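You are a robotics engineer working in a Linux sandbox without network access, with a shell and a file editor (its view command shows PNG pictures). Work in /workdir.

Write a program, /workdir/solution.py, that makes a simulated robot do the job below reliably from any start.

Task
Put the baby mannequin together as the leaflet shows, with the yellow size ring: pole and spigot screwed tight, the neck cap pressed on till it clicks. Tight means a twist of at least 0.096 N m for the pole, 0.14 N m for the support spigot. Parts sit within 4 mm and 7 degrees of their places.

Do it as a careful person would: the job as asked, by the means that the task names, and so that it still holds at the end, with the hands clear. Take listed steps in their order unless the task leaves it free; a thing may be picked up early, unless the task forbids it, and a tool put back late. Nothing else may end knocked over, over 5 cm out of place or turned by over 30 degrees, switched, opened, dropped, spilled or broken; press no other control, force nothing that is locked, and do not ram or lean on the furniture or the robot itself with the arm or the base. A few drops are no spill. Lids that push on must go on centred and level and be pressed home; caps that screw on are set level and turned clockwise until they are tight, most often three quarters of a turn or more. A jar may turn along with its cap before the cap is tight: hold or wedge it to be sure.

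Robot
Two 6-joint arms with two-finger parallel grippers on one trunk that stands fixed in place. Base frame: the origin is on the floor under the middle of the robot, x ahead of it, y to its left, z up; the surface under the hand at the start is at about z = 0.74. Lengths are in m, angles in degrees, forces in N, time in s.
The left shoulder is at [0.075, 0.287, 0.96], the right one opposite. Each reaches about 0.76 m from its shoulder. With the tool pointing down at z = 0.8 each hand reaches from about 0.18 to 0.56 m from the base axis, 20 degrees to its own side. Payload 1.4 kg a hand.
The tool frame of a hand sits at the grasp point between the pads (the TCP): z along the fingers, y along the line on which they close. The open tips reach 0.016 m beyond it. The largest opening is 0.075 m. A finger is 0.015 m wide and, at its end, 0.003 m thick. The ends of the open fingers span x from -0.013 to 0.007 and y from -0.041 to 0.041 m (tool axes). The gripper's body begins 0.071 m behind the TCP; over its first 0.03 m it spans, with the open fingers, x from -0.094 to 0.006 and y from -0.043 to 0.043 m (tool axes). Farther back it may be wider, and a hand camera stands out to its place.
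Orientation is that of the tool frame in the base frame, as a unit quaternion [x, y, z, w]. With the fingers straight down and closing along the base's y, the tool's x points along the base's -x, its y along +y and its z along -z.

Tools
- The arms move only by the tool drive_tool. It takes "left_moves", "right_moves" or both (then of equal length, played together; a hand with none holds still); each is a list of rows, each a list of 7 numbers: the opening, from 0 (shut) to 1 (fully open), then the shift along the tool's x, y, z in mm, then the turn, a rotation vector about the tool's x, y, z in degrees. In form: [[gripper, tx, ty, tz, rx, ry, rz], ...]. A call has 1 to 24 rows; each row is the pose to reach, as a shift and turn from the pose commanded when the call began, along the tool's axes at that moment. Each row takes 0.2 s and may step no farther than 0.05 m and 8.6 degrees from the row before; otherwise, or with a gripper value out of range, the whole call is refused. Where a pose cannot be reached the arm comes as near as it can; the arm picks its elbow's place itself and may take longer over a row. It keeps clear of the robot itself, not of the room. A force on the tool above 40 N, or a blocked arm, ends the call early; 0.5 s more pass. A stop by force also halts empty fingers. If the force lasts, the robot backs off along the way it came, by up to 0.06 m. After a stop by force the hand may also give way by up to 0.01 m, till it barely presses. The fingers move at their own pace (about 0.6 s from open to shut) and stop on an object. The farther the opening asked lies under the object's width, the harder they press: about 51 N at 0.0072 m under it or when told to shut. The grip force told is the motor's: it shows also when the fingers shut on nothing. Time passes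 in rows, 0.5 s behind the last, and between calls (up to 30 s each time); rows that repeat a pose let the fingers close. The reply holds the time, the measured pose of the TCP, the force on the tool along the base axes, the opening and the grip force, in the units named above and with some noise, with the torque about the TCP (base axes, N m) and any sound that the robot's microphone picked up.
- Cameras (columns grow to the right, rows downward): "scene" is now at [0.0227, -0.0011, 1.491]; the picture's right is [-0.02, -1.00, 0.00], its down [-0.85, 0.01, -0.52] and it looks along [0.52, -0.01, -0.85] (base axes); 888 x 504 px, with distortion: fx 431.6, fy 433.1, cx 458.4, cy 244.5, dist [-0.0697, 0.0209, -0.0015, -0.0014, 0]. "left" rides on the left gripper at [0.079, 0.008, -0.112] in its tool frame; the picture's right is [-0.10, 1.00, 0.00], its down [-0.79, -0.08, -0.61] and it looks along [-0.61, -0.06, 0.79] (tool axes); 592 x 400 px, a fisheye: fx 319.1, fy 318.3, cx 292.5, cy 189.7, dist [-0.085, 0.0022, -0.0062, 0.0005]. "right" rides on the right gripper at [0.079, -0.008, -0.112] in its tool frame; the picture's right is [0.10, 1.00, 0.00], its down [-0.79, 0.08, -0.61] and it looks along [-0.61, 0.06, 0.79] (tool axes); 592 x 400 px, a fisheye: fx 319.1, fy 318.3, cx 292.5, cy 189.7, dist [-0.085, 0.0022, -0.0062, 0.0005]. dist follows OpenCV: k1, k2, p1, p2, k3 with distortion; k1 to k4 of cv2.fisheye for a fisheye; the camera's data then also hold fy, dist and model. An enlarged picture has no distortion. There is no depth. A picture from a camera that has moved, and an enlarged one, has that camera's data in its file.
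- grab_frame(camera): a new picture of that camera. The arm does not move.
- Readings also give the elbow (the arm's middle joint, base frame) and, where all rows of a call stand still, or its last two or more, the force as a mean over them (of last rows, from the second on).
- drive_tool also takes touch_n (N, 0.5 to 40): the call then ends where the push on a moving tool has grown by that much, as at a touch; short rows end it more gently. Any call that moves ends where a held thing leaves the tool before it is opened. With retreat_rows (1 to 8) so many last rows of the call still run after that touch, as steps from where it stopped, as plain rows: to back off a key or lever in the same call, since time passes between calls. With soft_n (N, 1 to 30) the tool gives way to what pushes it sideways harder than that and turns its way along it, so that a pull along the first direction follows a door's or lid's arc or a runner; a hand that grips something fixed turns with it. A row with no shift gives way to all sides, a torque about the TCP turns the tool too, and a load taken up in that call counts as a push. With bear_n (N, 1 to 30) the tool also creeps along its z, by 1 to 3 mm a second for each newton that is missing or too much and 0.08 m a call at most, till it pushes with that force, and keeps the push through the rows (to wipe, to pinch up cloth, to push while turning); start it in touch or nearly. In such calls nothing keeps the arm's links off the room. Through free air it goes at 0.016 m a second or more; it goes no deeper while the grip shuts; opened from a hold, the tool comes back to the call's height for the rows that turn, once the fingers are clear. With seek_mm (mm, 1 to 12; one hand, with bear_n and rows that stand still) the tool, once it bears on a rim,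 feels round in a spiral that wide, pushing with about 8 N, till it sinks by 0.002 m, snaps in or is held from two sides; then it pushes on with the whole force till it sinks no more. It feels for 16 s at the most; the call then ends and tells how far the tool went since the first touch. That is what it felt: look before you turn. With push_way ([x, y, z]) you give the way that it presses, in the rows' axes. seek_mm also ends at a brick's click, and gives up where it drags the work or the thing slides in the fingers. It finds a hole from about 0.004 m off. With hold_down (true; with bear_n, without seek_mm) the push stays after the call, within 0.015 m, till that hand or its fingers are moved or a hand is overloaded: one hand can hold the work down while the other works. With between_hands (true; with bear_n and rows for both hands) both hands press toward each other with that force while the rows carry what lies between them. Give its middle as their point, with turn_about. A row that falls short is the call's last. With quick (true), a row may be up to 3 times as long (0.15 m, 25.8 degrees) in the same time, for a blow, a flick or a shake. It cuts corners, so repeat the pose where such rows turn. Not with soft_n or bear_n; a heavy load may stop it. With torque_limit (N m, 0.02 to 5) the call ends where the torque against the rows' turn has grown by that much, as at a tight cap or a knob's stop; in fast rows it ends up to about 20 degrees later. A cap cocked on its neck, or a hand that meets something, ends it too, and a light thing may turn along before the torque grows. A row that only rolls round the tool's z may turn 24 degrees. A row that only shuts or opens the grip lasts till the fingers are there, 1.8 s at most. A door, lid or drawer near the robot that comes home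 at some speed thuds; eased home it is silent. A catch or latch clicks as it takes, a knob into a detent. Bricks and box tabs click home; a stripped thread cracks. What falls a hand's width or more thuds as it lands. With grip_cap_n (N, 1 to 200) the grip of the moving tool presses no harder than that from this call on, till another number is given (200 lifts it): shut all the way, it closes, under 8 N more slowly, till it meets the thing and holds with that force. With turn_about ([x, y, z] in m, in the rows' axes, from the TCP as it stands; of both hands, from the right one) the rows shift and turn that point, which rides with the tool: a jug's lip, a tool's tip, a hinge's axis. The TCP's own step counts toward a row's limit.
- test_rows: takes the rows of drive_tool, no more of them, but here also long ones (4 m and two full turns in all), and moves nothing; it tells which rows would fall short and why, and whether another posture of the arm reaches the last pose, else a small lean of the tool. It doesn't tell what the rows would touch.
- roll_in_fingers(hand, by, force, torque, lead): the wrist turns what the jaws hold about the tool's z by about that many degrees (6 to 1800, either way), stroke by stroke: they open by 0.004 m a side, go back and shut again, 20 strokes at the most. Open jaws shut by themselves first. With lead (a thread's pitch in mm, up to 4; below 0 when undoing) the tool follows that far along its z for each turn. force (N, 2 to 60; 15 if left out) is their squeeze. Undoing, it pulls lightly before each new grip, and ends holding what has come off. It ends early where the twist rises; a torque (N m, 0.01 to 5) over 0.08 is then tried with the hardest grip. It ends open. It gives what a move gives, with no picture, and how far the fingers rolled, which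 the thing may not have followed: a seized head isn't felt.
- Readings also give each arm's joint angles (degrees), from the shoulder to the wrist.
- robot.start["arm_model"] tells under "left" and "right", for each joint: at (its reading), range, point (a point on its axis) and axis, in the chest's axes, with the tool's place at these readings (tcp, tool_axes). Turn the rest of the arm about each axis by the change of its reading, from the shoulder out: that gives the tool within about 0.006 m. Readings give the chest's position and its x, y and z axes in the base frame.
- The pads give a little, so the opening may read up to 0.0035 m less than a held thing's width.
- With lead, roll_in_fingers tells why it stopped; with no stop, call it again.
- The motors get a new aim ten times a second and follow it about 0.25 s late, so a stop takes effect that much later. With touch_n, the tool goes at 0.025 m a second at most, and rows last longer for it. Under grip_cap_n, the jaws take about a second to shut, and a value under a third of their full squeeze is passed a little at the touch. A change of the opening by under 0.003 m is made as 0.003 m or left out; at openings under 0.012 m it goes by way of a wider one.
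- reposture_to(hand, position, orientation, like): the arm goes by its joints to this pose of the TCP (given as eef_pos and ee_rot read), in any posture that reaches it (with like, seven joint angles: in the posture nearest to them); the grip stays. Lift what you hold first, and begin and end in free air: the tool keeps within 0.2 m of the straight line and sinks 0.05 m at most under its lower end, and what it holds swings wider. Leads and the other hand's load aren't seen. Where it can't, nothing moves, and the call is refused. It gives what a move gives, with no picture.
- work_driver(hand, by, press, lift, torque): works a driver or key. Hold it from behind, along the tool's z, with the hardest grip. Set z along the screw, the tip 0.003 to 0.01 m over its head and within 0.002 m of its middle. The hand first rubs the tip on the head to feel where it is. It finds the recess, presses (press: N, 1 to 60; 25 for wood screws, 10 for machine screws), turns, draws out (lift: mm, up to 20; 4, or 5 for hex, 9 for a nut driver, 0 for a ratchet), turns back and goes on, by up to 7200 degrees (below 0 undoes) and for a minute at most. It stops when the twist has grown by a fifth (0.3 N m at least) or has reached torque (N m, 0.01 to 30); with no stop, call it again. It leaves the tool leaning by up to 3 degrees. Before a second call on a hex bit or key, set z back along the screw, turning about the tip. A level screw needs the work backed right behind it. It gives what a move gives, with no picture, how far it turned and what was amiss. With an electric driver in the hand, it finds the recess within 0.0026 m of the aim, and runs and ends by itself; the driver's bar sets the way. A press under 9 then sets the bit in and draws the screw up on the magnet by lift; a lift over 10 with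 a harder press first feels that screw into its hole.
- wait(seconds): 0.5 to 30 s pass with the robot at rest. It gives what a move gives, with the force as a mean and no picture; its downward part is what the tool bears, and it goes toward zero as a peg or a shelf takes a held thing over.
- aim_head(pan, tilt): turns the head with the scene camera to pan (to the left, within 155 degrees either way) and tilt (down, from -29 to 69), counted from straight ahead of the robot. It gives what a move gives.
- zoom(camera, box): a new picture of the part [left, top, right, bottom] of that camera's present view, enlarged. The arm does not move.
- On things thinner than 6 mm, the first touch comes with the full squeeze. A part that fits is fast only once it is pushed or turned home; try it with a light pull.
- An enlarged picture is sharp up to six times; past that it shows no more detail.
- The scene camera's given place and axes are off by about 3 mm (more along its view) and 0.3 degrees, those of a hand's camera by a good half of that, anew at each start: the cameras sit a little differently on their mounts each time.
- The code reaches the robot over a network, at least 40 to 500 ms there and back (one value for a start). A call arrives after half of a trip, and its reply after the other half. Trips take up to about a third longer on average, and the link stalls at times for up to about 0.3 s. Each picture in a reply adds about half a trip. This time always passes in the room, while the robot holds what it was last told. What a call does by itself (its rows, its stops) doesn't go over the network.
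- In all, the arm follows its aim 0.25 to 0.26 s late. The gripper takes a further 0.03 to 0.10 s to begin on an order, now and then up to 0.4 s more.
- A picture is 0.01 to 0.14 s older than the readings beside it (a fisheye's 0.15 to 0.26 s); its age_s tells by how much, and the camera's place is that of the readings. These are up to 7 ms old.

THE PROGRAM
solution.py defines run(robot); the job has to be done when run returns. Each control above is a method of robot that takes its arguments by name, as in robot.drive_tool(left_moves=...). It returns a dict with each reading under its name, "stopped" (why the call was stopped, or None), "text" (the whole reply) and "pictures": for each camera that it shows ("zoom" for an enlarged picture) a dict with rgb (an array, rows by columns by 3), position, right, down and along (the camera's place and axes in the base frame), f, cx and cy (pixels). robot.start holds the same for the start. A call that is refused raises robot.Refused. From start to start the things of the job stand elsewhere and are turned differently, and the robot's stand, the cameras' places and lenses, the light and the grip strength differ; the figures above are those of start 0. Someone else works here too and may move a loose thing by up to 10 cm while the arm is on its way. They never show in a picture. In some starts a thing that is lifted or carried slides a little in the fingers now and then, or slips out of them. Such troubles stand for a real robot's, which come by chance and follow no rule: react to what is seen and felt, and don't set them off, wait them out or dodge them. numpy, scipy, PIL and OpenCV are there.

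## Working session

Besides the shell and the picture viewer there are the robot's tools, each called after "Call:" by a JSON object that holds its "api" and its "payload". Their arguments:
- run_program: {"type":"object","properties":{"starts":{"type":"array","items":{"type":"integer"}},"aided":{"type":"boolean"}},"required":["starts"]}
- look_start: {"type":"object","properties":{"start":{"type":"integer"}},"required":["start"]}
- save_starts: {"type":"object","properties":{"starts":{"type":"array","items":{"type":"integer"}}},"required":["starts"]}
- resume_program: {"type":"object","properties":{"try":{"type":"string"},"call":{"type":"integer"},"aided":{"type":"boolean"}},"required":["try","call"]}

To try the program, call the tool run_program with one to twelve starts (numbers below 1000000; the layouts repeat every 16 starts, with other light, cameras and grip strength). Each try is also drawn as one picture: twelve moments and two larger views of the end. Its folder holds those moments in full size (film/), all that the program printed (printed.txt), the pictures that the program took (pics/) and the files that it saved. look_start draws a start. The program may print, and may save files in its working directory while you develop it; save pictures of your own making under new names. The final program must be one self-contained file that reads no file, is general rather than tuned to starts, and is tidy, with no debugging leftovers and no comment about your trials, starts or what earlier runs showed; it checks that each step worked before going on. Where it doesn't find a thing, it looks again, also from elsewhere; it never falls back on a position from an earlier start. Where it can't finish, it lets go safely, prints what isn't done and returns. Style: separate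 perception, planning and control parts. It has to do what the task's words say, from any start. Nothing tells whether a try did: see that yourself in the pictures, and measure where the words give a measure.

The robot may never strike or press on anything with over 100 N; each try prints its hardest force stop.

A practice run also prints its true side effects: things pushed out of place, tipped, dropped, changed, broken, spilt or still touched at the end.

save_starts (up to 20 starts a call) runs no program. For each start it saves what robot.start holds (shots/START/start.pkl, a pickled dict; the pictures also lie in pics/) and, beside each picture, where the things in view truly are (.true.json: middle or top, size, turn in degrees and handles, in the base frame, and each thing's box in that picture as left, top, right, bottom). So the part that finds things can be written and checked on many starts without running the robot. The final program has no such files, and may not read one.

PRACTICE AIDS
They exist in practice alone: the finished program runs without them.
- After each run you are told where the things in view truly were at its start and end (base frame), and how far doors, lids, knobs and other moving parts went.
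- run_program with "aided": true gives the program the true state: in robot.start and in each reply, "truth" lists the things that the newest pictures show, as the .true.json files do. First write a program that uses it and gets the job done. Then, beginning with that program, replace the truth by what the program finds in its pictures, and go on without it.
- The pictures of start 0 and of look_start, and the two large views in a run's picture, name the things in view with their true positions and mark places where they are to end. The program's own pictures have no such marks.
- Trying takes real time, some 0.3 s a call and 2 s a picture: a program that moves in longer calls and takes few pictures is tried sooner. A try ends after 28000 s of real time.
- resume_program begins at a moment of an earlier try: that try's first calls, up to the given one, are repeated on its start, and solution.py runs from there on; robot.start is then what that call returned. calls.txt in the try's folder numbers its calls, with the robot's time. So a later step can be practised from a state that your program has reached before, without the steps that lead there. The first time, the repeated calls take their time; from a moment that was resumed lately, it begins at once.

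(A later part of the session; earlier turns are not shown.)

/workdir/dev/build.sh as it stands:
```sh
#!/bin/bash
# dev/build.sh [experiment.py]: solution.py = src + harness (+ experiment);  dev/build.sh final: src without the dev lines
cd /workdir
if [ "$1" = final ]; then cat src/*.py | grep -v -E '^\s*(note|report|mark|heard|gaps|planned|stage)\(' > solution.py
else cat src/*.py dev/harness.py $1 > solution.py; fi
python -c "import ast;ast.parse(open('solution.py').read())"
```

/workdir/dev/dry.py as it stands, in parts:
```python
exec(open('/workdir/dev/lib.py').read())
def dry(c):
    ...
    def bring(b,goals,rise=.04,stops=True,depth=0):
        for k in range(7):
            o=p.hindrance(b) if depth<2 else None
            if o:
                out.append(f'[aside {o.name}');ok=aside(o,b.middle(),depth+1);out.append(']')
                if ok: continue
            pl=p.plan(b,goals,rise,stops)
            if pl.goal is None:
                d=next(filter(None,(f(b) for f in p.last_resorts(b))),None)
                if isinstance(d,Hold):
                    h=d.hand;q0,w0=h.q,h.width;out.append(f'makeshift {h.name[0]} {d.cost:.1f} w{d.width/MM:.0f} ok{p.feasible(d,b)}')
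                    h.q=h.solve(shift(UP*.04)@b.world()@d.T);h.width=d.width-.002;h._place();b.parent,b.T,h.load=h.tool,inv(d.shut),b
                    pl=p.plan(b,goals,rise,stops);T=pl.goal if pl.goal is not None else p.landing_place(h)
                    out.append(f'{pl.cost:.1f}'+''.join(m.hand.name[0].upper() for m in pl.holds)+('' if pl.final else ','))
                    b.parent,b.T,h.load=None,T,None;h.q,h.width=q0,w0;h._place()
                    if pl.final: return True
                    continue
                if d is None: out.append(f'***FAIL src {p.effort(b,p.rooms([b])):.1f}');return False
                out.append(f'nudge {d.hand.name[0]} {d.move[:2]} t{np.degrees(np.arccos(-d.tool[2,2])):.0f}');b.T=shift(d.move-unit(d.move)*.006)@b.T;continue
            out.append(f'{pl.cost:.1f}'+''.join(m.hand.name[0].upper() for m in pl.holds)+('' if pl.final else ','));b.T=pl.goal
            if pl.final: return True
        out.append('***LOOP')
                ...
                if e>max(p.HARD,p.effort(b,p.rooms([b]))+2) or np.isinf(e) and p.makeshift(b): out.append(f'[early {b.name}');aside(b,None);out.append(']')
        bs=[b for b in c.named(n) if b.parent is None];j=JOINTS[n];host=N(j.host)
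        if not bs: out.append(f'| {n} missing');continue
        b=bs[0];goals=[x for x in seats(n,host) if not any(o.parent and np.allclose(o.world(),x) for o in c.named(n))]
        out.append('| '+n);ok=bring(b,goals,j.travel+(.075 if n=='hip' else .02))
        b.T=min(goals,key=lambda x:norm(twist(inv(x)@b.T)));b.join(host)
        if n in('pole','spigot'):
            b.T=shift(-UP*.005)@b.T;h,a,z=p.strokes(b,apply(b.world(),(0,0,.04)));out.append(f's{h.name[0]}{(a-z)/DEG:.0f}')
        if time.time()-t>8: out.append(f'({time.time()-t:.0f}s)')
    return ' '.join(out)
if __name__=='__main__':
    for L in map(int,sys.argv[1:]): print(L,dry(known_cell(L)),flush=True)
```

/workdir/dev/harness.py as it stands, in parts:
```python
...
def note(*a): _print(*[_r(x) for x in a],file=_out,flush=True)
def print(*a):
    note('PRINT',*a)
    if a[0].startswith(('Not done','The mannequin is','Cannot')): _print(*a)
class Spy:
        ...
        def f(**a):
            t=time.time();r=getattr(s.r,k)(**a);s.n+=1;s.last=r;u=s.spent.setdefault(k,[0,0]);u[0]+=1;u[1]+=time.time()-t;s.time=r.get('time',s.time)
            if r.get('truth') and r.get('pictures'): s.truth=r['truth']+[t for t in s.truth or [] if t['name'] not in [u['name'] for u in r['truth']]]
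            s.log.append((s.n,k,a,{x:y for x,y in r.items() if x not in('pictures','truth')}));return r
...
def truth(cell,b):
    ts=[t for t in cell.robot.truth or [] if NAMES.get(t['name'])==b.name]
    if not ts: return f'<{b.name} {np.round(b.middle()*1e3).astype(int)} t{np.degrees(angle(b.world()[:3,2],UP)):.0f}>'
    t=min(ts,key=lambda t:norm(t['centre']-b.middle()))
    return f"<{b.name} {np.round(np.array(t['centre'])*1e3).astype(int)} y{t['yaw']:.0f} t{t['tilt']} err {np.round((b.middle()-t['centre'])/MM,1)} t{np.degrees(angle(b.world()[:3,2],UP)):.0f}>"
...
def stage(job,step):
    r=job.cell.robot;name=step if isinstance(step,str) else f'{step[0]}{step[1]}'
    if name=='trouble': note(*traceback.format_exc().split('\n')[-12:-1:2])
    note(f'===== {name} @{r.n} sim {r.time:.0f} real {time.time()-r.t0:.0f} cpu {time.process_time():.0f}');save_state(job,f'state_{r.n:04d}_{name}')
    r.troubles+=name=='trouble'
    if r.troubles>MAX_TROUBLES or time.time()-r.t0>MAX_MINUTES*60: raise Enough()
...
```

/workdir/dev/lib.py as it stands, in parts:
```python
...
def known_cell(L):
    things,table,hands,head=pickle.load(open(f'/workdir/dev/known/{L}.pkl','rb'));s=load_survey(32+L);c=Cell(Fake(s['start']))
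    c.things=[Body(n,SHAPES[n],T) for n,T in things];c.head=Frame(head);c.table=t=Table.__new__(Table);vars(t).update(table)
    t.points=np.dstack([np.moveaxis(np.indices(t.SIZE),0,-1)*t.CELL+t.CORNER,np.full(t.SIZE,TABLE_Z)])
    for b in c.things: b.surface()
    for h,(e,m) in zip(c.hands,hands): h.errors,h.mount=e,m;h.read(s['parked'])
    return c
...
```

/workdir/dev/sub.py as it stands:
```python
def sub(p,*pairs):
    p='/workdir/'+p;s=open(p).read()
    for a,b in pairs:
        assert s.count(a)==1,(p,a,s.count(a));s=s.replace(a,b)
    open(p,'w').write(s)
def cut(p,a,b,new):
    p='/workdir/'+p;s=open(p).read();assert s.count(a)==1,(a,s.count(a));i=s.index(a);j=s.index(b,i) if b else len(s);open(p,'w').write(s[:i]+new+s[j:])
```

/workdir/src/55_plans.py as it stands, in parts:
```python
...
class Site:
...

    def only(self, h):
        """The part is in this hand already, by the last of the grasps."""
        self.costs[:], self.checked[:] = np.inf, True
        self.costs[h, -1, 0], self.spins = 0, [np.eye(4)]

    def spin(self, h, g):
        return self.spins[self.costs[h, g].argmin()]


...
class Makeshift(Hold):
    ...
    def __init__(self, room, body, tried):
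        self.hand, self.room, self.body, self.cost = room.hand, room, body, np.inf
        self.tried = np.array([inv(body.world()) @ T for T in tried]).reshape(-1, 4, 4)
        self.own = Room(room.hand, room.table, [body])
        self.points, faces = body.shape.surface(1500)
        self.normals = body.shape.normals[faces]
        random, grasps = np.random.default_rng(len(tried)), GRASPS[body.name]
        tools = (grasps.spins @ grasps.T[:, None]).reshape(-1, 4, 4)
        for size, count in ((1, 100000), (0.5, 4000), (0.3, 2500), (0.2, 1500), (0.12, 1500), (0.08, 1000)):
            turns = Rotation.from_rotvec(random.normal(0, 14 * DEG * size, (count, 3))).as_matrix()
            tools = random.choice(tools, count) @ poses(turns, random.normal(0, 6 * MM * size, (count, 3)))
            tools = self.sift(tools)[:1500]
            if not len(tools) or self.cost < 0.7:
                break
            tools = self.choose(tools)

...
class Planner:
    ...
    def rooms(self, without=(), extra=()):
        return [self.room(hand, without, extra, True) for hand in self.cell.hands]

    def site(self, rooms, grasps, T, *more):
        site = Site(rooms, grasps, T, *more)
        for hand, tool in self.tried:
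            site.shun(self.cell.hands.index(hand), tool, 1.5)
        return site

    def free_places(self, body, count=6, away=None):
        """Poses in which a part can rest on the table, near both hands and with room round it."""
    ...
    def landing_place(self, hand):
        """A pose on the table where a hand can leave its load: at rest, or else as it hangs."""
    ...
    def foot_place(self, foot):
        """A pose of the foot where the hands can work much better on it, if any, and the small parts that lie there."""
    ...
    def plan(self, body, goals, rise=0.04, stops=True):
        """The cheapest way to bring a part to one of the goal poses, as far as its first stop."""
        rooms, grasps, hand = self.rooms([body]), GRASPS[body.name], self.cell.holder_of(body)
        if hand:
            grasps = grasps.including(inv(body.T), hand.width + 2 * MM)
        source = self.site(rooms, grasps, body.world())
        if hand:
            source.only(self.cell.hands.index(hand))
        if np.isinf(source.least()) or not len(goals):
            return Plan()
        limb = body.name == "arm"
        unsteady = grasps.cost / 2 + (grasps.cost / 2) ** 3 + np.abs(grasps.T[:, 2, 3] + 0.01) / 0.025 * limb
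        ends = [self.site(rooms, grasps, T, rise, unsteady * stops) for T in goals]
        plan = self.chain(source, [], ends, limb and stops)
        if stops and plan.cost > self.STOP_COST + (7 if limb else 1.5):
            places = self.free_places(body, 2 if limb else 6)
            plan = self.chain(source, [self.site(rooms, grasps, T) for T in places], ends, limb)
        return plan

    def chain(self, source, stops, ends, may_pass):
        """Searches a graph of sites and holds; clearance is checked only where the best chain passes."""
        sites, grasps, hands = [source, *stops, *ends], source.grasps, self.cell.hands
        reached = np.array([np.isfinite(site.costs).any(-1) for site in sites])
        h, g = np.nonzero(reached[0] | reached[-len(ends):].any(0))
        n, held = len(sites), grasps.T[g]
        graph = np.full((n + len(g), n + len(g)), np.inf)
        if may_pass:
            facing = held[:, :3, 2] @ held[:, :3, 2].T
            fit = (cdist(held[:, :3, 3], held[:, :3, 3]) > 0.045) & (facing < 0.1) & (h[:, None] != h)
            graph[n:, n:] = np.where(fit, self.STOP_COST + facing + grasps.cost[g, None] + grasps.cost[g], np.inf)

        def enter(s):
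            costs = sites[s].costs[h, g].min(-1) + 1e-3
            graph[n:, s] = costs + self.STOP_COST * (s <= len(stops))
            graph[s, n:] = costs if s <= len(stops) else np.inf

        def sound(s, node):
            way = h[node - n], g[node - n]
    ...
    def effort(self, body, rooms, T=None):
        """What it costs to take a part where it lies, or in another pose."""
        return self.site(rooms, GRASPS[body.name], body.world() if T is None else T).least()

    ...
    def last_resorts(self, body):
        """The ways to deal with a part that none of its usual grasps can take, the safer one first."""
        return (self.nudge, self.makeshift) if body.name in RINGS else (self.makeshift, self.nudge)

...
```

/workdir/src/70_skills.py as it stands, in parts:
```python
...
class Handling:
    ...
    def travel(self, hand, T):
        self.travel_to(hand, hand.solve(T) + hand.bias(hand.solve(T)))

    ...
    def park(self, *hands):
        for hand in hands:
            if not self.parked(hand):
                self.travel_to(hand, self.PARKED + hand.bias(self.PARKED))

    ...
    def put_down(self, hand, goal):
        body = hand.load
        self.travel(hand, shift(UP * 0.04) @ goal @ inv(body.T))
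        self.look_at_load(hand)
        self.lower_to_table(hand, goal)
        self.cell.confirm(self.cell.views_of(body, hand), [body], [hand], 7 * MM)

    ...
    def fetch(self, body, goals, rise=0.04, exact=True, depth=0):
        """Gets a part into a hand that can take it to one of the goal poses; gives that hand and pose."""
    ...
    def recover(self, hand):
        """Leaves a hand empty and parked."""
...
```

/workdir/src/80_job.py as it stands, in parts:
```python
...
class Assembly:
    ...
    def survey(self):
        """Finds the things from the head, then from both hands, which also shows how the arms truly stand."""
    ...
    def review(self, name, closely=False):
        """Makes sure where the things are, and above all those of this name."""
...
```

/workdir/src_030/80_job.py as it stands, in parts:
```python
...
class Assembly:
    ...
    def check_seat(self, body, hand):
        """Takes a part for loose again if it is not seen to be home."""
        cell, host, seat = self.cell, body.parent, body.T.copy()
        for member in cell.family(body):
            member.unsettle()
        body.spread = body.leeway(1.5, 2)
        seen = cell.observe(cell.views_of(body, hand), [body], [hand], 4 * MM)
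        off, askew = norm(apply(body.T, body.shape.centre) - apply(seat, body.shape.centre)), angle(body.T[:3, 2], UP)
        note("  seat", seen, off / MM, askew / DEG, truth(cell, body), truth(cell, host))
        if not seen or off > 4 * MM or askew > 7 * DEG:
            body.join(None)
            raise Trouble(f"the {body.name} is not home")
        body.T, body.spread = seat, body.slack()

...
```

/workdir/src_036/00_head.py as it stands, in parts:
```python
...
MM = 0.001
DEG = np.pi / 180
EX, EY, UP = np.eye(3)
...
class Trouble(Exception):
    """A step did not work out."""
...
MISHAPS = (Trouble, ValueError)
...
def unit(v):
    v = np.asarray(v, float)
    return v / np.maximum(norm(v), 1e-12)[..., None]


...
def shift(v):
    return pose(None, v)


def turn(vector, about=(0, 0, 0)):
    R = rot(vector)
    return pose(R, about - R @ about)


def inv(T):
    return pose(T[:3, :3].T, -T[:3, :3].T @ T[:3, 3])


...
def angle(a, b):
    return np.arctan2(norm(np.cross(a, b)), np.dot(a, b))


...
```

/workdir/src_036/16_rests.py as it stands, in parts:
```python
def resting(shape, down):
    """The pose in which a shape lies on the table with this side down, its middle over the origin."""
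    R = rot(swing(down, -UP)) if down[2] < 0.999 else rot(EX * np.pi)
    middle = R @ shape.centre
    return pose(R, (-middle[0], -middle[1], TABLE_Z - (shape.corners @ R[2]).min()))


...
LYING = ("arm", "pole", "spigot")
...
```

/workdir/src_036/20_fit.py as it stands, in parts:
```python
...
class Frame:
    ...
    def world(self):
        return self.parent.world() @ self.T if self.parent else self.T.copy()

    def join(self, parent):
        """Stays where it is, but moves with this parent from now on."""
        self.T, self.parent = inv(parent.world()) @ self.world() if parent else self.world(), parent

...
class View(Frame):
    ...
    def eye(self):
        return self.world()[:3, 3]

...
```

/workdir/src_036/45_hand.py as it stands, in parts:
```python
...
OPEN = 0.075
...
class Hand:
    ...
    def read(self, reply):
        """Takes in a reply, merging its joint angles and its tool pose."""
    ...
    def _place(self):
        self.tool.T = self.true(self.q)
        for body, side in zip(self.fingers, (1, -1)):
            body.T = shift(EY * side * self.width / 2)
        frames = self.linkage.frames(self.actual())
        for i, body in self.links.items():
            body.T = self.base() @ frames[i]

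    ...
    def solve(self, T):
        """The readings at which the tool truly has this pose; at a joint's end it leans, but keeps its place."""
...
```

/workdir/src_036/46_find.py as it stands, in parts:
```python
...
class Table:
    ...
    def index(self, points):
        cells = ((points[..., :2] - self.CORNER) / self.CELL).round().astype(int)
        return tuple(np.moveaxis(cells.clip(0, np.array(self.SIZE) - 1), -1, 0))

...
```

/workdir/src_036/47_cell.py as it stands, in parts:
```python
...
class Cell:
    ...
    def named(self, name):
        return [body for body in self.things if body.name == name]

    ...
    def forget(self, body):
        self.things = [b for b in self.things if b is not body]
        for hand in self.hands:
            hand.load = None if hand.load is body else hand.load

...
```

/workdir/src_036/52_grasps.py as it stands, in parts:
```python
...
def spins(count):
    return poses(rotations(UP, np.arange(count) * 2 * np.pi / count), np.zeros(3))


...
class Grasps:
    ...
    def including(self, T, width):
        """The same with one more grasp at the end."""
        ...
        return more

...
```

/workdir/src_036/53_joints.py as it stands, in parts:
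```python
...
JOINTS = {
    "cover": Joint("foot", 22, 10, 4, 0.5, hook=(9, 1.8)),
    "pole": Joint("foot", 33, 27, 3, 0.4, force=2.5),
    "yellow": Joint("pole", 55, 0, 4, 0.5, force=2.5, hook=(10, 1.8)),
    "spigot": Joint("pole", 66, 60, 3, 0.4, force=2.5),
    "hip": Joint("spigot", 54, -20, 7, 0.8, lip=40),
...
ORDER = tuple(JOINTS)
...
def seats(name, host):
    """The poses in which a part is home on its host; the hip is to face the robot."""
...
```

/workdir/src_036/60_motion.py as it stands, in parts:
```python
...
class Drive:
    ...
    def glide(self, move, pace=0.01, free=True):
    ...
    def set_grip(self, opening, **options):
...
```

```bash
cd /workdir; export OMP_NUM_THREADS=1 OPENBLAS_NUM_THREADS=1; cat > dev/odd.py <<'E'
exec(open('/workdir/dev/lib.py').read())
from scipy.spatial import ConvexHull
def stable(shape,rng):
    P=shape.corners;w=np.average(shape.middles,0,shape.areas);d=unit(rng.normal(size=3));step=.2
    h=lambda d:((P-w)@d).max()
    for k in range(3000):
        e=unit(d+rng.normal(size=3)*.03)
        if h(e)<h(d): d=e
    return d
def bring(c,p,b,goals,rise,out):
    for k in range(7):
        pl=p.plan(b,goals,rise,True)
        if pl.goal is None:
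            d=next(filter(None,(f(b) for f in p.last_resorts(b))),None)
            if isinstance(d,Hold):
                h=d.hand;q0,w0=h.q,h.width;out.append(f'makeshift {h.name[0]} {d.cost:.1f} w{d.width/MM:.0f}')
                h.q=h.solve(shift(UP*.04)@b.world()@d.T);h.width=d.width-.002;h._place();b.parent,b.T,h.load=h.tool,inv(d.shut),b
                pl=p.plan(b,goals,rise,True);T=pl.goal if pl.goal is not None else p.landing_place(h)
                out.append(f'{pl.cost:.1f}'+''.join(m.hand.name[0].upper() for m in pl.holds)+('' if pl.final else ',')+f't{angle(T[:3,2],UP)/DEG:.0f}')
                b.parent,b.T,h.load=None,T,None;h.q,h.width=q0,w0;h._place()
                if pl.final: return True
                continue
            if d is None: out.append(f'***FAIL src {p.effort(b,p.rooms([b])):.1f}');return False
            out.append(f'nudge {d.hand.name[0]}');b.T=shift(d.move-unit(d.move)*.006)@b.T;continue
        out.append(f'{pl.cost:.1f}'+''.join(m.hand.name[0].upper() for m in pl.holds)+('' if pl.final else ','));b.T=pl.goal
        if pl.final: return True
    out.append('***LOOP')
if __name__=='__main__':
  for name in sys.argv[2:]:
    for seed in range(int(sys.argv[1])):
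        rng=np.random.default_rng(seed);c=known_cell(10);p=Planner(c);N=lambda n:c.named(n)[0];f=N('foot');f.T=p.foot_place(f)[0]
        for n in ORDER[:ORDER.index(name)]:
            for b,T in zip(c.named(n),seats(n,N(JOINTS[n].host))): b.T=T;b.join(N(JOINTS[n].host))
        b=N(name)
        for _ in range(50):
            d=stable(b.shape,rng)
            if d[2]>-.9: break
        spare=c.table.spare([o for o in c.things if o is not b])
        while True:
            s=np.r_[rng.uniform((.36,-.4),(.62,.4)),0]
            if spare[c.table.index(s)]>b.shape.radius*.8+.01: break
        b.T=shift(s)@turn(UP*rng.uniform(0,6.28))@resting(b.shape,d)
        out=[f'{name} {s[:2].round(2)} t{angle(b.T[:3,2],UP)/DEG:.0f} az{np.degrees(np.arctan2(b.T[1,2],b.T[0,2])):.0f}:'];t=time.time()
        try: bring(c,p,b,seats(name,N(JOINTS[name].host)),JOINTS[name].rise,out)
        except Trouble as e: out.append('***'+str(e))
        print(' '.join(out),f'({time.time()-t:.0f}s)',flush=True)
E
sleep 120; cat /tmp/h1.txt /tmp/h2.txt; timeout 440 python dev/odd.py 5 cap neck chest
```

```text
cap [ 0.53 -0.18] t180 az-19: ***FAIL src inf (1s)
cap [ 0.45 -0.1 ] t138 az6: ***FAIL src inf (1s)
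cap [ 0.42 -0.36] t138 az-91: makeshift r 0.3 w55 inf,t139 makeshift r 0.7 w55 inf,t140 makeshift r 0.5 w55 inf,t143 makeshift r 0.3 w55 2.2Rt0 (19s)
cap [ 0.53 -0.28] t138 az-66: makeshift r 0.5 w55 inf,t139 makeshift r 0.4 w55 inf,t138 makeshift r 0.6 w55 2.0Rt0 (14s)
cap [0.52 0.35] t180 az-101: ***FAIL src inf (1s)
neck [ 0.53 -0.18] t158 az44: ***FAIL src inf (1s)
neck [0.57 0.29] t90 az104: 1.7L (0s)
neck [ 0.42 -0.36] t90 az-106: 2.3R (0s)
neck [ 0.53 -0.28] t90 az-78: 2.2R (0s)
neck [0.52 0.35] t158 az-164: makeshift l 0.4 w54 inf,t159 makeshift l 0.4 w54 inf,t159 makeshift l 0.3 w54 inf,t159 makeshift l 0.3 w54 inf,t159 makeshift l 0.4 w54 inf,t157 makeshift l 0.6 w54 inf,t154 makeshift l 0.2 w54 inf,t154 ***LOOP (54s)
chest [0.43 0.27] t108 az152: 6.0L, 1.1L (1s)
chest [0.57 0.29] t108 az125: 2.7L (0s)
chest [0.53 0.25] t108 az171: 5.9L, 1.1L (1s)
```

```bash
cd /workdir; cat /tmp/h1.txt /tmp/h2.txt; ps aux | grep -E "harvest|odd.py" | grep -v grep | head; ls dev/corpus | tail -8; free -m
```

```text
036_start108 178 178
036_start110 135 135
036_start109 164 164
036_start104 145 145
035_start88.pkl
035_start89.pkl
035_start94.pkl
035_start95.pkl
036_start104.pkl
036_start108.pkl
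036_start109.pkl
036_start110.pkl
               total        used        free      shared  buff/cache   available
Mem:            3987         419        3292          13         557        3567
Swap:              0           0           0
```

```bash
cd /workdir; for f in runs/03[3-6]_start*/out.txt; do n=$(grep -n "slipped out" $f | cut -d: -f1); for k in $n; do name=$(sed -n ${k}p $f | sed 's/.*the \([a-z]*\) has slipped.*/\1/'); echo "== $f $name"; head -n $k $f | grep -o "<$name \[[^>]*>" | tail -1; tail -n +$k $f | grep -o "<$name \[[^>]*>" | head -2; done; done; grep -h "slid\b\|slides\|slipped" runs/036_start*/printed.txt | head -3; ls runs/036_start101 | grep -v jpg | head -40
```

```text
== runs/033_start68/out.txt cover
<cover [627  43 746] y-101 t0 err [-1.2  0.  -0.1] t0>
<cover [619  35 746] y-75 t0 err [-0.9 -0.6  0. ] t0>
<cover [619  35 746] y-75 t0 err [-0.9 -1.  -0. ] t0>
== runs/033_start68/out.txt cover
<cover [627  43 746] y-101 t0 err [-1.2  0.  -0.1] t0>
<cover [619  35 746] y-75 t0 err [-0.9 -0.6  0. ] t0>
<cover [619  35 746] y-75 t0 err [-0.9 -1.  -0. ] t0>
== runs/033_start68/out.txt waist
<waist [566 359 827] y-84 t1 err [-3.2  0.   0.9] t1>
<waist [548 321 787] y-89 t0 err [-2.6  0.9  0.2] t0>
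<waist [548 321 787] y-89 t0 err [-2.9  0.6  0.3] t0>
== runs/033_start68/out.txt waist
<waist [566 359 827] y-84 t1 err [-3.2  0.   0.9] t1>
<waist [548 321 787] y-89 t0 err [-2.6  0.9  0.2] t0>
<waist [548 321 787] y-89 t0 err [-2.9  0.6  0.3] t0>
== runs/033_start68/out.txt waist
<waist [546 321 827] y-89 t1 err [-3.   0.6  0.6] t1>
<waist [537 320 787] y-89 t0 err [-1.9  0.3  0.2] t0>
<waist [537 320 787] y-89 t0 err [-2.1  0.2  0.3] t0>
== runs/033_start68/out.txt waist
<waist [546 321 827] y-89 t1 err [-3.   0.6  0.6] t1>
<waist [537 320 787] y-89 t0 err [-1.9  0.3  0.2] t0>
<waist [537 320 787] y-89 t0 err [-2.1  0.2  0.3] t0>
== runs/033_start77/out.txt chest
<chest [544 555 847] y-150 t0 err [-5.  -2.6  0.3] t1>
<chest [492 318 809] y176 t0 err [-4.6 -1.7 -0.4] t0>
<chest [492 318 809] y176 t0 err [-4.8 -1.9 -0.2] t0>
== runs/033_start77/out.txt chest
<chest [544 555 847] y-150 t0 err [-5.  -2.6  0.3] t1>
<chest [492 318 809] y176 t0 err [-4.6 -1.7 -0.4] t0>
<chest [492 318 809] y176 t0 err [-4.8 -1.9 -0.2] t0>
== runs/033_start79/out.txt hip
<hip [469 278 807] y87 t0 err [-3.4 -0.5  0.3] t0>
<hip [468 279 807] y87 t0 err [-3.4 -1.   0.2] t0>
<hip [468 279 807] y87 t0 err [-3.5 -1.   0.3] t0>
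== runs/033_start79/out.txt hip
<hip [469 278 807] y87 t0 err [-3.4 -0.5  0.3] t0>
<hip [468 279 807] y87 t0 err [-3.4 -1.   0.2] t0>
<hip [468 279 807] y87 t0 err [-3.5 -1.   0.3] t0>
== runs/033_start79/out.txt hip
<hip [468 279 807] y87 t0 err [-3.5 -1.   0.3] t0>
<hip [470 280 807] y87 t0 err [-3.8 -1.2  0.2] t0>
<hip [470 280 807] y87 t0 err [-4.  -1.3  0.4] t0>
== runs/033_start79/out.txt hip
<hip [468 279 807] y87 t0 err [-3.5 -1.   0.3] t0>
<hip [470 280 807] y87 t0 err [-3.8 -1.2  0.2] t0>
<hip [470 280 807] y87 t0 err [-4.  -1.3  0.4] t0>
== runs/035_start81/out.txt waist
<waist [616 194 787] y89 t0 err [ 3.5 -0.1  0.3] t0>
<waist [616 191 787] y88 t0 err [3.6 0.8 0.2] t0>
<waist [616 191 787] y88 t0 err [3.5 0.7 0.2] t0>
== runs/035_start81/out.txt waist
<waist [616 194 787] y89 t0 err [ 3.5 -0.1  0.3] t0>
<waist [616 191 787] y88 t0 err [3.6 0.8 0.2] t0>
<waist [616 191 787] y88 t0 err [3.5 0.7 0.2] t0>
== runs/035_start94/out.txt arm
<arm [551 -37 766] y-160 t72 err [ 0.  -0.6 -0.9] t73>
<arm [525  14 763] y163 t103 err [-1.9  0.2  1.8] t102>
<arm [ 687 -184  761] y-175 t77 err [-6.7 -0.9  4.7] t77>
== runs/035_start94/out.txt arm
<arm [551 -37 766] y-160 t72 err [ 0.  -0.6 -0.9] t73>
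<arm [525  14 763] y163 t103 err [-1.9  0.2  1.8] t102>
<arm [ 687 -184  761] y-175 t77 err [-6.7 -0.9  4.7] t77>
== runs/036_start101/out.txt cap
<cap [ 488 -379  753] y115 t0 err [ 4.4 -1.5  0.6] t0>
<cap [ 487 -377  753] y120 t0 err [ 4.6 -0.9  0.4] t0>
<cap [ 487 -377  753] y120 t0 err [ 4.6 -1.   0.3] t0>
== runs/036_start101/out.txt cap
<cap [ 488 -379  753] y115 t0 err [ 4.4 -1.5  0.6] t0>
<cap [ 487 -377  753] y120 t0 err [ 4.6 -0.9  0.4] t0>
<cap [ 487 -377  753] y120 t0 err [ 4.6 -1.   0.3] t0>
== runs/036_start106/out.txt spigot
<spigot [ 457 -231  752] y-137 t94 err [-2.3 -1.   0.1] t94>
<spigot [ 473 -232  752] y17 t94 err [-2.8 -1.   1. ] t94>
<spigot [ 473 -232  752] y17 t94 err [-2.8 -1.   1. ] t94>
== runs/036_start106/out.txt spigot
<spigot [ 457 -231  752] y-137 t94 err [-2.3 -1.   0.1] t94>
<spigot [ 473 -232  752] y17 t94 err [-2.8 -1.   1. ] t94>
<spigot [ 473 -232  752] y17 t94 err [-2.8 -1.   1. ] t94>
calls.txt
film
film.png
log.pkl
out.txt
pics
printed.txt
solution.py
start.pkl
state_0040_cover1.pkl
state_0117_pole1.pkl
state_0259_yellow1.pkl
state_0408_spigot1.pkl
state_0634_hip1.pkl
state_0686_waist1.pkl
state_0740_chest1.pkl
state_0794_arm1.pkl
state_0848_arm2.pkl
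state_0938_neck1.pkl
state_1023_cap1.pkl
state_1038_trouble.pkl
state_1040_cap1.pkl
```

```bash
cd /workdir; export OMP_NUM_THREADS=1 OPENBLAS_NUM_THREADS=1; python - <<'E'
import sys;sys.path.insert(0,'dev')
from sub import *
sub('src/55_plans.py',
('''    def only(self, h):
        """The part is in this hand already, by the last of the grasps."""
        self.costs[:], self.checked[:] = np.inf, True
        self.costs[h, -1, 0], self.spins = 0, [np.eye(4)]
''','''    def only(self, h, spin):
        """The part is in this hand already, by the last of the grasps at this spin."""
        self.costs[:], self.checked[:] = np.inf, True
        self.costs[h, -1, 0], self.spins = 0, [spin]
'''),
('''        tools = (grasps.spins @ grasps.T[:, None]).reshape(-1, 4, 4)
''','''        upside_down = body.name not in LYING and body.world()[2, 2] < -0.5
        tools = turn(EX * np.pi * upside_down, body.shape.centre) @ (grasps.spins @ grasps.T[:, None]).reshape(-1, 4, 4)
'''),
('''        if hand:
            grasps = grasps.including(inv(body.T), hand.width + 2 * MM)
        source = self.site(rooms, grasps, body.world())
        if hand:
            source.only(self.cell.hands.index(hand))
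''','''        crosswise = turn(UP * np.arctan2(body.T[1, 1], body.T[1, 0]) * (len(grasps.spins) > 2))
        if hand:
            grasps = grasps.including(inv(body.T @ crosswise), hand.width + 2 * MM)
        source = self.site(rooms, grasps, body.world())
        if hand:
            source.only(self.cell.hands.index(hand), crosswise)
'''),
('''            places = self.free_places(body, 2 if limb else 6)
            plan = self.chain(source, [self.site(rooms, grasps, T) for T in places], ends, limb)
        return plan
''','''            places = [self.site(rooms, grasps, T) for T in self.free_places(body, 2 if limb else 6)]
            plan = self.chain(source, places, ends, limb)
            if hand and places and plan.goal is None:
                plan = self.chain(source, [], places, True)
                plan.final = False
        return plan
'''),
('''            fit = (cdist(held[:, :3, 3], held[:, :3, 3]) > 0.045) & (facing < 0.1) & (h[:, None] != h)
''','''            apart = (cdist(held[:, :3, 3], held[:, :3, 3]) > 0.045) | (len(grasps.spins) > 2)
            fit = apart & (facing < 0.1) & (h[:, None] != h)
'''))
sub('dev/odd.py',("b.parent,b.T,h.load=None,T,None","out.append(str([int(angle(m.T[:3,2],-UP)/DEG) for m in pl.holds]));b.parent,b.T,h.load=None,T,None"))
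E
(timeout 400 python dev/odd.py 6 cap > /tmp/d1.txt 2>&1 &  timeout 400 python dev/odd.py 6 neck > /tmp/d2.txt 2>&1; wait; cat /tmp/d1.txt /tmp/d2.txt); cat dev/harness.py | tail -60
```

```text
cap [ 0.53 -0.18] t180 az-19: makeshift r 0.1 w55 3.2RL,t0 [131, 5] 1.6L (19s)
cap [ 0.45 -0.1 ] t138 az6: makeshift r 0.1 w55 4.0RL,t0 [141, 40] 1.6L (30s)
cap [ 0.42 -0.36] t138 az-91: makeshift r 0.1 w55 inf,t138 [] makeshift r 0.1 w55 3.9RL,t0 [155, 40] 1.6L (33s)
cap [ 0.53 -0.28] t138 az-66: makeshift r 0.1 w55 3.3RL,t0 [122, 5] 1.6L (28s)
cap [0.52 0.35] t180 az-101: makeshift l 0.1 w55 3.9LR,t0 [131, 45] 2.4L (5s)
cap [ 0.47 -0.03] t90 az67: ***FAIL src inf (31s)
neck [ 0.53 -0.18] t158 az44: makeshift l 0.1 w54 3.0LR,t0 [128, 14] 2.0L (22s)
neck [0.57 0.29] t90 az104: 1.7L (0s)
neck [ 0.42 -0.36] t90 az-106: 2.3R (0s)
neck [ 0.53 -0.28] t90 az-78: 2.2R (0s)
neck [0.52 0.35] t158 az-164: makeshift l 0.1 w54 3.9LR,t0 [129, 45] 2.1L (9s)
neck [0.38 0.29] t90 az121: 1.9L (0s)
    return img
def sheet(name,imgs):
    im=Image.new('RGB',(sum(i.shape[1] for i in imgs),max(i.shape[0] for i in imgs)));x=0
    for i in imgs: im.paste(Image.fromarray(i),(x,0));x+=i.shape[1]
    im.save(name+'.jpg',quality=85)
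def truth(cell,b):
    ts=[t for t in cell.robot.truth or [] if NAMES.get(t['name'])==b.name]
    if not ts: return f'<{b.name} {np.round(b.middle()*1e3).astype(int)} t{np.degrees(angle(b.world()[:3,2],UP)):.0f}>'
    t=min(ts,key=lambda t:norm(t['centre']-b.middle()))
    return f"<{b.name} {np.round(np.array(t['centre'])*1e3).astype(int)} y{t['yaw']:.0f} t{t['tilt']} err {np.round((b.middle()-t['centre'])/MM,1)} t{np.degrees(angle(b.world()[:3,2],UP)):.0f}>"
def mark(body,*a): body.marks=a
def report(cell,views,sought,hands,sg,scale):
    bad,priors,fit=sg.denied,sg.priors,sg.fit
    if hands or bad or scale:
        moved={id(p.frame):p.miss() for p in priors}
        note(f'    @{cell.robot.n} look{"*" if scale else ""}{" DENIED" if bad else ""} all {fit.support()[0]:.2f}',*[f'{h.name[0]}{norm(moved[id(h.tool)][:3])/MM:.1f}' for h in hands],
             *[f"{b.name} {[round(float(fit.support(b,v)[0]),2) for v in views]} n{fit.support(b)[1]:.0f} d{norm(moved[id(b)][:3])/MM:.1f}/{norm(moved[id(b)][3:])/DEG:.1f} {truth(cell,b)}" for b in sought])
        sheet(f'{cell.robot.n:04d}_{"_".join(b.name for b in sought)}{"_wide" if scale else ""}',[draw(v,fit) for v in views])
def heard(r):
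    s=' | '.join(l for l in r['text'].split('\n') if not any(l.startswith(k) for k in("stops so far","left_","right_",'chest','head','time','truth','left joints','right joints')))[:400]
    if s.strip(): note('    HEARD',s)
def gaps(ins,what):
    g=ins.gap()/MM;note(f'  @{ins.cell.robot.n} {what}',np.array([g@ins.side,g@ins.across,g[2]]),f'of {ins.joint.travel/MM:.0f}',ins.hand.force)
def planned(cell,body,plan):
    note(f'plan {body.name} @{cell.robot.n} cpu{time.process_time():.0f}',plan.cost,[f'{h.hand.name[0]} w{h.width/MM:.0f} t{np.degrees(angle((body.world()@h.T)[:3,2],-UP)):.0f}' for h in plan.holds],plan.final,plan.goal is not None and (plan.goal[:3,3]/MM).astype(int))
def save_state(job,name):
    c=job.cell;fr={id(h.tool):h.name for h in c.hands};fr.update({id(b):i for i,b in enumerate(c.things)})
    d=dict(n=c.robot.n,head=c.head.T,things=[(b.name,b.T,b.spread,fr.get(id(b.parent)),b in job.tight) for b in c.things],table={k:v for k,v in vars(c.table).items() if k!='points'},tried=[(h.name,T) for h,T in job.planner.tried],
      hands=[({k:getattr(h,k) for k in('errors','covariance','lash','mount','q','width')},fr.get(id(h.load)),{k:v for k,v in vars(job.handling.drives[h]).items() if k not in('cell','hand')}) for h in c.hands])
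    pickle.dump(d,open(name+'.pkl','wb'))
def stage(job,step):
    r=job.cell.robot;name=step if isinstance(step,str) else f'{step[0]}{step[1]}'
    if name=='trouble': note(*traceback.format_exc().split('\n')[-12:-1:2])
    note(f'===== {name} @{r.n} sim {r.time:.0f} real {time.time()-r.t0:.0f} cpu {time.process_time():.0f}');save_state(job,f'state_{r.n:04d}_{name}')
    r.troubles+=name=='trouble'
    if r.troubles>MAX_TROUBLES or time.time()-r.t0>MAX_MINUTES*60: raise Enough()
class Enough(Exception): pass
MAX_TROUBLES,MAX_MINUTES=7,75
def restore(job,d,now=None):
    c=job.cell;c.head=Frame(d['head']);c.things=[Body(n,SHAPES[n],T) for n,T,*_ in d['things']];c.table=t=Table.__new__(Table);vars(t).update(d['table'])
    t.points=np.dstack([np.moveaxis(np.indices(t.SIZE),0,-1)*t.CELL+t.CORNER,np.full(t.SIZE,TABLE_Z)])
    fr={h.name:h.tool for h in c.hands};fr.update(dict(enumerate(c.things)))
    for b,(_,_,sp,par,tight) in zip(c.things,d['things']): b.spread=sp;b.parent=fr.get(par);job.tight+=[b]*tight
    job.planner.tried=[(c.hands[HANDS.index(n)],T) for n,T in d['tried']]
    for h,(v,load,dr) in zip(c.hands,d['hands']):
        vars(h).update(v);h.load=fr.get(load);vars(job.handling.drives[h]).update(dr);h._place()
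        if now: h.read(now)
def finish(r):
    pickle.dump(r.log,open('log.pkl','wb'));import resource
    note('END sim',r.time,'real',round(time.time()-r.t0),'cpu',round(time.process_time()),'MB',resource.getrusage(0).ru_maxrss//1024,{k:(n,round(t)) for k,(n,t) in r.spent.items()})
_run=run;RESUME=None
def run(robot):
    spy=Spy(robot)
    if RESUME:
        d=pickle.load(open(RESUME,'rb'));now=spy.start;spy.start=pickle.load(open(os.path.dirname(RESUME)+'/start.pkl','rb'));spy.n=d['n'];Assembly.survey=lambda job: restore(job,d,now)
    pickle.dump(spy.start,open('start.pkl','wb'))
    try: _run(spy)
    except Enough: note('ABORTED');_print('ABORTED')
    except Exception as e: note(traceback.format_exc());_print('CRASH',repr(e))
    finally: finish(spy)
```

```bash
cd /workdir; export OMP_NUM_THREADS=1 OPENBLAS_NUM_THREADS=1; cat > exp/flip.py <<'E'
def _run(robot):
    job=Assembly(robot);job.survey();cell,pl,hd=job.cell,job.planner,job.handling
    for name in ('cap','neck'):
        try:
            job.review(name);body=cell.named(name)[0]
            goals=[shift(UP*h)@T@S@turn(EX*a*DEG,body.shape.centre) for T in pl.free_places(body,2) for S in spins(8) for a,h in((155,.05),)]
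            hand,goal=hd.fetch(body,goals,.02,exact=False)
            hd.travel(hand,goal@inv(body.T));hand.load=None;cell.forget(body);hd.drives[hand].set_grip(OPEN);hd.drives[hand].glide(UP*.05);hd.park(hand)
        except Trouble as e: note('SETUP FAILED',e);job.recover();continue
        pl.tried.clear()
        for k in range(4):
            stage(job,(name,k))
            try:
                job.review(name)
                if not cell.named(name): raise Trouble('not seen')
                body=cell.named(name)[0];note('FOUND',truth(cell,body))
                hd.put_down(*hd.fetch(body,pl.free_places(body)));note('RIGHTED',truth(cell,body));break
            except MISHAPS as e: print(e);stage(job,'trouble');job.recover()
E
dev/build.sh exp/flip.py; python dev/lint.py
```

```text
unknown attrs ['dirname', 'format_exc', 'fromarray', 'getcwd', 'getrusage', 'grab_frame', 'new', 'paste', 'process_time', 'ru_maxrss', 'zoom']
unused ['START', '__getattr__']
```

Call:
{"api": "run_program", "payload": {"starts": [106,110,101,96], "aided": true}}

```text
start 106: the program ran to its end; ended at 195 s after 102 calls; force stops 0; side effects: none; picture: runs/037_start106/film.png
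truly, at the start (base frame, m): mannequin foot middle [0.471, 0.12, 0.756], turned 179.0 degrees; cover ring middle [0.632, 0.173, 0.746], turned -161.0 degrees; yellow size ring middle [0.598, -0.34, 0.749], turned 140.0 degrees; hip piece middle [0.405, 0.323, 0.807], turned -88.0 degrees; waist piece middle [0.573, 0.324, 0.787], turned -9.0 degrees; chest piece middle [0.484, 0.575, 0.809], turned 42.0 degrees; neck piece middle [0.4, -0.34, 0.761], turned 38.0 degrees; mannequin arm middle [0.631, -0.267, 0.761], turned 153.0 degrees; mannequin arm middle [0.693, -0.014, 0.763], turned 4.0 degrees; pole middle [0.324, -0.26, 0.749], turned -12.0 degrees; support spigot middle [0.529, -0.306, 0.752], turned 131.0 degrees; neck cap middle [0.671, -0.326, 0.753], turned 1.0 degrees; blue size ring middle [0.564, -0.223, 0.749], turned -67.0 degrees; returns tray middle [0.54, -0.73, 0.775], turned -86.0 degrees; peg board middle [0.382, -0.09, 0.752], turned -90.0 degrees
truly, at the end (base frame, m): mannequin foot middle [0.471, 0.12, 0.756], turned 179.0 degrees; cover ring middle [0.632, 0.173, 0.746], turned -161.0 degrees; yellow size ring middle [0.598, -0.34, 0.749], turned 140.0 degrees; hip piece middle [0.405, 0.323, 0.807], turned -88.0 degrees; waist piece middle [0.573, 0.324, 0.787], turned -9.0 degrees; chest piece middle [0.484, 0.575, 0.809], turned 42.0 degrees; neck piece middle [0.369, -0.357, 0.761], turned 28.0 degrees; mannequin arm middle [0.631, -0.267, 0.761], turned 153.0 degrees; mannequin arm middle [0.693, -0.014, 0.763], turned 4.0 degrees; pole middle [0.324, -0.26, 0.749], turned -12.0 degrees; support spigot middle [0.529, -0.306, 0.752], turned 131.0 degrees; neck cap middle [0.483, -0.417, 0.753], turned -6.0 degrees

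start 110: the program ran to its end; ended at 225 s after 110 calls; force stops 0; side effects: none; picture: runs/037_start110/film.png
truly, at the start (base frame, m): mannequin foot middle [0.464, 0.159, 0.756], turned -174.0 degrees; cover ring middle [0.633, -0.243, 0.746], turned -4.0 degrees; yellow size ring middle [0.415, -0.295, 0.749], turned 19.0 degrees; hip piece middle [0.494, 0.379, 0.807], turned -82.0 degrees; waist piece middle [0.701, 0.131, 0.787], turned -68.0 degrees; chest piece middle [0.473, 0.615, 0.809], turned 172.0 degrees; neck piece middle [0.379, -0.199, 0.761], turned -17.0 degrees; mannequin arm middle [0.687, -0.184, 0.761], turned -175.0 degrees; mannequin arm middle [0.551, -0.037, 0.766], turned -160.0 degrees; pole middle [0.317, -0.167, 0.749], turned -68.0 degrees; support spigot middle [0.671, -0.044, 0.752], turned 2.0 degrees; neck cap middle [0.515, -0.236, 0.753], turned 95.0 degrees; peg board middle [0.382, -0.04, 0.752], turned -90.0 degrees; returns tray middle [0.54, -0.68, 0.775], turned -86.0 degrees; blue size ring middle [0.472, -0.14, 0.749], turned -90.0 degrees; arm holder middle [0.564, -0.104, 0.817], turned -88.0 degrees
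truly, at the end (base frame, m): mannequin foot middle [0.464, 0.159, 0.756], turned -174.0 degrees; cover ring middle [0.633, -0.243, 0.746], turned -4.0 degrees; yellow size ring middle [0.415, -0.295, 0.749], turned 19.0 degrees; hip piece middle [0.494, 0.379, 0.807], turned -82.0 degrees; waist piece middle [0.701, 0.131, 0.787], turned -68.0 degrees; chest piece middle [0.473, 0.615, 0.809], turned 172.0 degrees; neck piece middle [0.364, -0.391, 0.761], turned -39.0 degrees; mannequin arm middle [0.687, -0.184, 0.761], turned -175.0 degrees; mannequin arm middle [0.551, -0.037, 0.766], turned -160.0 degrees; pole middle [0.317, -0.167, 0.749], turned -68.0 degrees; support spigot middle [0.671, -0.044, 0.752], turned 2.0 degrees; neck cap middle [0.516, -0.344, 0.753], turned -76.0 degrees

start 101: the program ran to its end; ended at 271 s after 112 calls; force stops 0; side effects: none; picture: runs/037_start101/film.png
truly, at the start (base frame, m): mannequin foot middle [0.5, 0.12, 0.756], turned -90.0 degrees; cover ring middle [0.354, 0.022, 0.746], turned 27.0 degrees; yellow size ring middle [0.683, 0.089, 0.749], turned -60.0 degrees; hip piece middle [0.4, 0.34, 0.807], turned -80.0 degrees; waist piece middle [0.575, 0.347, 0.787], turned -104.0 degrees; chest piece middle [0.566, 0.549, 0.809], turned 45.0 degrees; neck piece middle [0.709, -0.109, 0.761], turned 80.0 degrees; mannequin arm middle [0.558, -0.34, 0.762], turned 72.0 degrees; mannequin arm middle [0.492, -0.115, 0.763], turned 109.0 degrees; pole middle [0.412, -0.167, 0.761], turned -152.0 degrees; support spigot middle [0.613, -0.022, 0.752], turned -14.0 degrees; neck cap middle [0.488, -0.379, 0.753], turned 115.0 degrees; blue size ring middle [0.478, -0.201, 0.749],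 turned -101.0 degrees; peg board middle [0.39, -0.118, 0.752], turned -96.0 degrees
truly, at the end (base frame, m): mannequin foot middle [0.5, 0.12, 0.756], turned -90.0 degrees; cover ring middle [0.354, 0.022, 0.746], turned 27.0 degrees; yellow size ring middle [0.683, 0.089, 0.749], turned -60.0 degrees; hip piece middle [0.4, 0.34, 0.807], turned -80.0 degrees; waist piece middle [0.575, 0.347, 0.787], turned -104.0 degrees; chest piece middle [0.566, 0.549, 0.809], turned 45.0 degrees; neck piece middle [0.346, 0.189, 0.761], turned 100.0 degrees; mannequin arm middle [0.558, -0.34, 0.762], turned 72.0 degrees; mannequin arm middle [0.492, -0.115, 0.763], turned 109.0 degrees; pole middle [0.412, -0.167, 0.761], turned -152.0 degrees; support spigot middle [0.613, -0.022, 0.752], turned -14.0 degrees; neck cap middle [0.368, -0.409, 0.753], turned -62.0 degrees

start 96: the program ran to its end; ended at 197 s after 101 calls; force stops 0; side effects: none; picture: runs/037_start96/film.png
truly, at the start (base frame, m): mannequin foot middle [0.409, 0.007, 0.756], turned 81.0 degrees; cover ring middle [0.497, -0.16, 0.746], turned -68.0 degrees; yellow size ring middle [0.408, -0.484, 0.749], turned 152.0 degrees; hip piece middle [0.462, 0.229, 0.807], turned -91.0 degrees; waist piece middle [0.61, 0.21, 0.787], turned 86.0 degrees; chest piece middle [0.45, 0.413, 0.809], turned 167.0 degrees; neck piece middle [0.362, -0.368, 0.761], turned 148.0 degrees; mannequin arm middle [0.601, -0.433, 0.763], turned 52.0 degrees; mannequin arm middle [0.546, 0.045, 0.762], turned -38.0 degrees; pole middle [0.419, -0.164, 0.749], turned -9.0 degrees; support spigot middle [0.61, -0.113, 0.752], turned 59.0 degrees; neck cap middle [0.511, -0.36, 0.753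], turned -85.0 degrees; peg board middle [0.36, -0.222, 0.752], turned -83.0 degrees; blue size ring middle [0.472, -0.29, 0.749], turned -90.0 degrees; arm holder middle [0.63, -0.234, 0.817], turned -88.0 degrees
truly, at the end (base frame, m): mannequin foot middle [0.409, 0.007, 0.756], turned 81.0 degrees; cover ring middle [0.497, -0.16, 0.746], turned -68.0 degrees; yellow size ring middle [0.408, -0.484, 0.749], turned 152.0 degrees; hip piece middle [0.462, 0.229, 0.807], turned -91.0 degrees; waist piece middle [0.61, 0.21, 0.787], turned 86.0 degrees; chest piece middle [0.45, 0.413, 0.809], turned 167.0 degrees; neck piece middle [0.359, -0.378, 0.761], turned 117.0 degrees; mannequin arm middle [0.601, -0.433, 0.763], turned 52.0 degrees; mannequin arm middle [0.546, 0.045, 0.762], turned -38.0 degrees; pole middle [0.419, -0.164, 0.749], turned -9.0 degrees; support spigot middle [0.61, -0.113, 0.752], turned 59.0 degrees; neck cap middle [0.472, -0.39, 0.753], turned -14.0 degrees; peg board middle [0.36, -0.222, 0.752], turned -83.0 degrees; blue size ring middle [0.472, -0.29, 0.749], turned -90.0 degrees
```

```bash
cd /workdir; for s in 106 110 101 96; do echo "== $s"; grep -E '^(plan|PRINT|FOUND|RIGHTED|SETUP|=====|END|Trace)|HEARD|width' runs/037_start$s/out.txt | grep -v 'stops so far' | cut -c1-170; done
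```

```text
== 106
plan cap @45 cpu48 inf [] False False
  width 22.1 22.01 55.0
plan cap @58 cpu60 inf [] False False
SETUP FAILED found no way to handle the cap
plan neck @77 cpu62 inf [] False False
  width 52.9 53.85 54.6
plan neck @89 cpu68 inf [] False False
SETUP FAILED found no way to handle the neck
END sim 195.1 real 373 cpu 70 MB 350 {'drive_tool': (44, 170), 'aim_head': (1, 2), 'grab_frame': (25, 64), 'zoom': (32, 46)}
== 110
plan cap @47 cpu49 inf [] False False
  width 22.6 22.01 54.1
plan cap @60 cpu64 inf [] False False
SETUP FAILED found no way to handle the cap
plan neck @82 cpu67 inf [] False False
  width 52.5 53.85 54.1
plan neck @97 cpu83 inf [] False False
SETUP FAILED found no way to handle the neck
END sim 225.3 real 425 cpu 85 MB 349 {'drive_tool': (48, 194), 'aim_head': (1, 2), 'grab_frame': (25, 67), 'zoom': (36, 49)}
== 101
plan cap @45 cpu52 inf [] False False
  width 22.1 22.01 59.3
plan cap @63 cpu60 inf [] False False
SETUP FAILED found no way to handle the cap
plan neck @83 cpu63 inf [] False False
  width 53.0 53.86 59.1
plan neck @97 cpu88 inf [] False False
SETUP FAILED found no way to handle the neck
END sim 270.5 real 486 cpu 92 MB 351 {'drive_tool': (54, 238), 'aim_head': (1, 2), 'grab_frame': (25, 72), 'zoom': (32, 57)}
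== 96
plan cap @45 cpu48 inf [] False False
  width 22.2 22.01 51.2
plan cap @58 cpu60 inf [] False False
SETUP FAILED found no way to handle the cap
plan neck @76 cpu62 inf [] False False
  width 52.8 53.85 50.9
plan neck @88 cpu78 inf [] False False
SETUP FAILED found no way to handle the neck
END sim 197.2 real 389 cpu 80 MB 351 {'drive_tool': (43, 177), 'aim_head': (1, 2), 'grab_frame': (25, 63), 'zoom': (32, 37)}
```

```bash
cd /workdir; export OMP_NUM_THREADS=1 OPENBLAS_NUM_THREADS=1; cat > /tmp/t.py <<'E'
exec(open('/workdir/dev/lib.py').read())
for L in (10,14,5,0):
  c=known_cell(L);pl=Planner(c)
  for name in('cap','neck'):
    body=c.named(name)[0];P=pl.free_places(body,2);out=[]
    for a,h in((160,.09),(150,.07),(140,.07),(140,.12),(130,.05),(130,.1)):
        goals=[shift(UP*h)@T@S@turn(EX*a*DEG,body.shape.centre) for T in P for S in spins(8)]
        out.append(f'{a}/{h}:{pl.plan(body,goals,.005,False).cost:.1f}')
    print(L,name,out,flush=True)
E
timeout 500 python /tmp/t.py
```

```text
10 cap ['160/0.09:inf', '150/0.07:inf', '140/0.07:inf', '140/0.12:5.0', '130/0.05:inf', '130/0.1:1.8']
10 neck ['160/0.09:inf', '150/0.07:inf', '140/0.07:inf', '140/0.12:3.4', '130/0.05:6.3', '130/0.1:1.8']
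14 cap ['160/0.09:inf', '150/0.07:inf', '140/0.07:inf', '140/0.12:6.4', '130/0.05:inf', '130/0.1:1.8']
14 neck ['160/0.09:inf', '150/0.07:inf', '140/0.07:9.2', '140/0.12:3.7', '130/0.05:6.0', '130/0.1:1.9']
5 cap ['160/0.09:inf', '150/0.07:inf', '140/0.07:inf', '140/0.12:2.9', '130/0.05:inf', '130/0.1:1.6']
5 neck ['160/0.09:inf', '150/0.07:inf', '140/0.07:5.3', '140/0.12:3.8', '130/0.05:5.6', '130/0.1:2.4']
0 cap ['160/0.09:inf', '150/0.07:inf', '140/0.07:inf', '140/0.12:inf', '130/0.05:inf', '130/0.1:2.3']
0 neck ['160/0.09:inf', '150/0.07:inf', '140/0.07:5.5', '140/0.12:3.9', '130/0.05:4.5', '130/0.1:2.1']
```

```bash
cd /workdir; sed -i 's/in((155,.05),)/in((132,.1),)/; s/hd.fetch(body,goals,.02,exact=False)/hd.fetch(body,goals,.005,exact=False)/' exp/flip.py; dev/build.sh exp/flip.py
```

```text
(no output)
```

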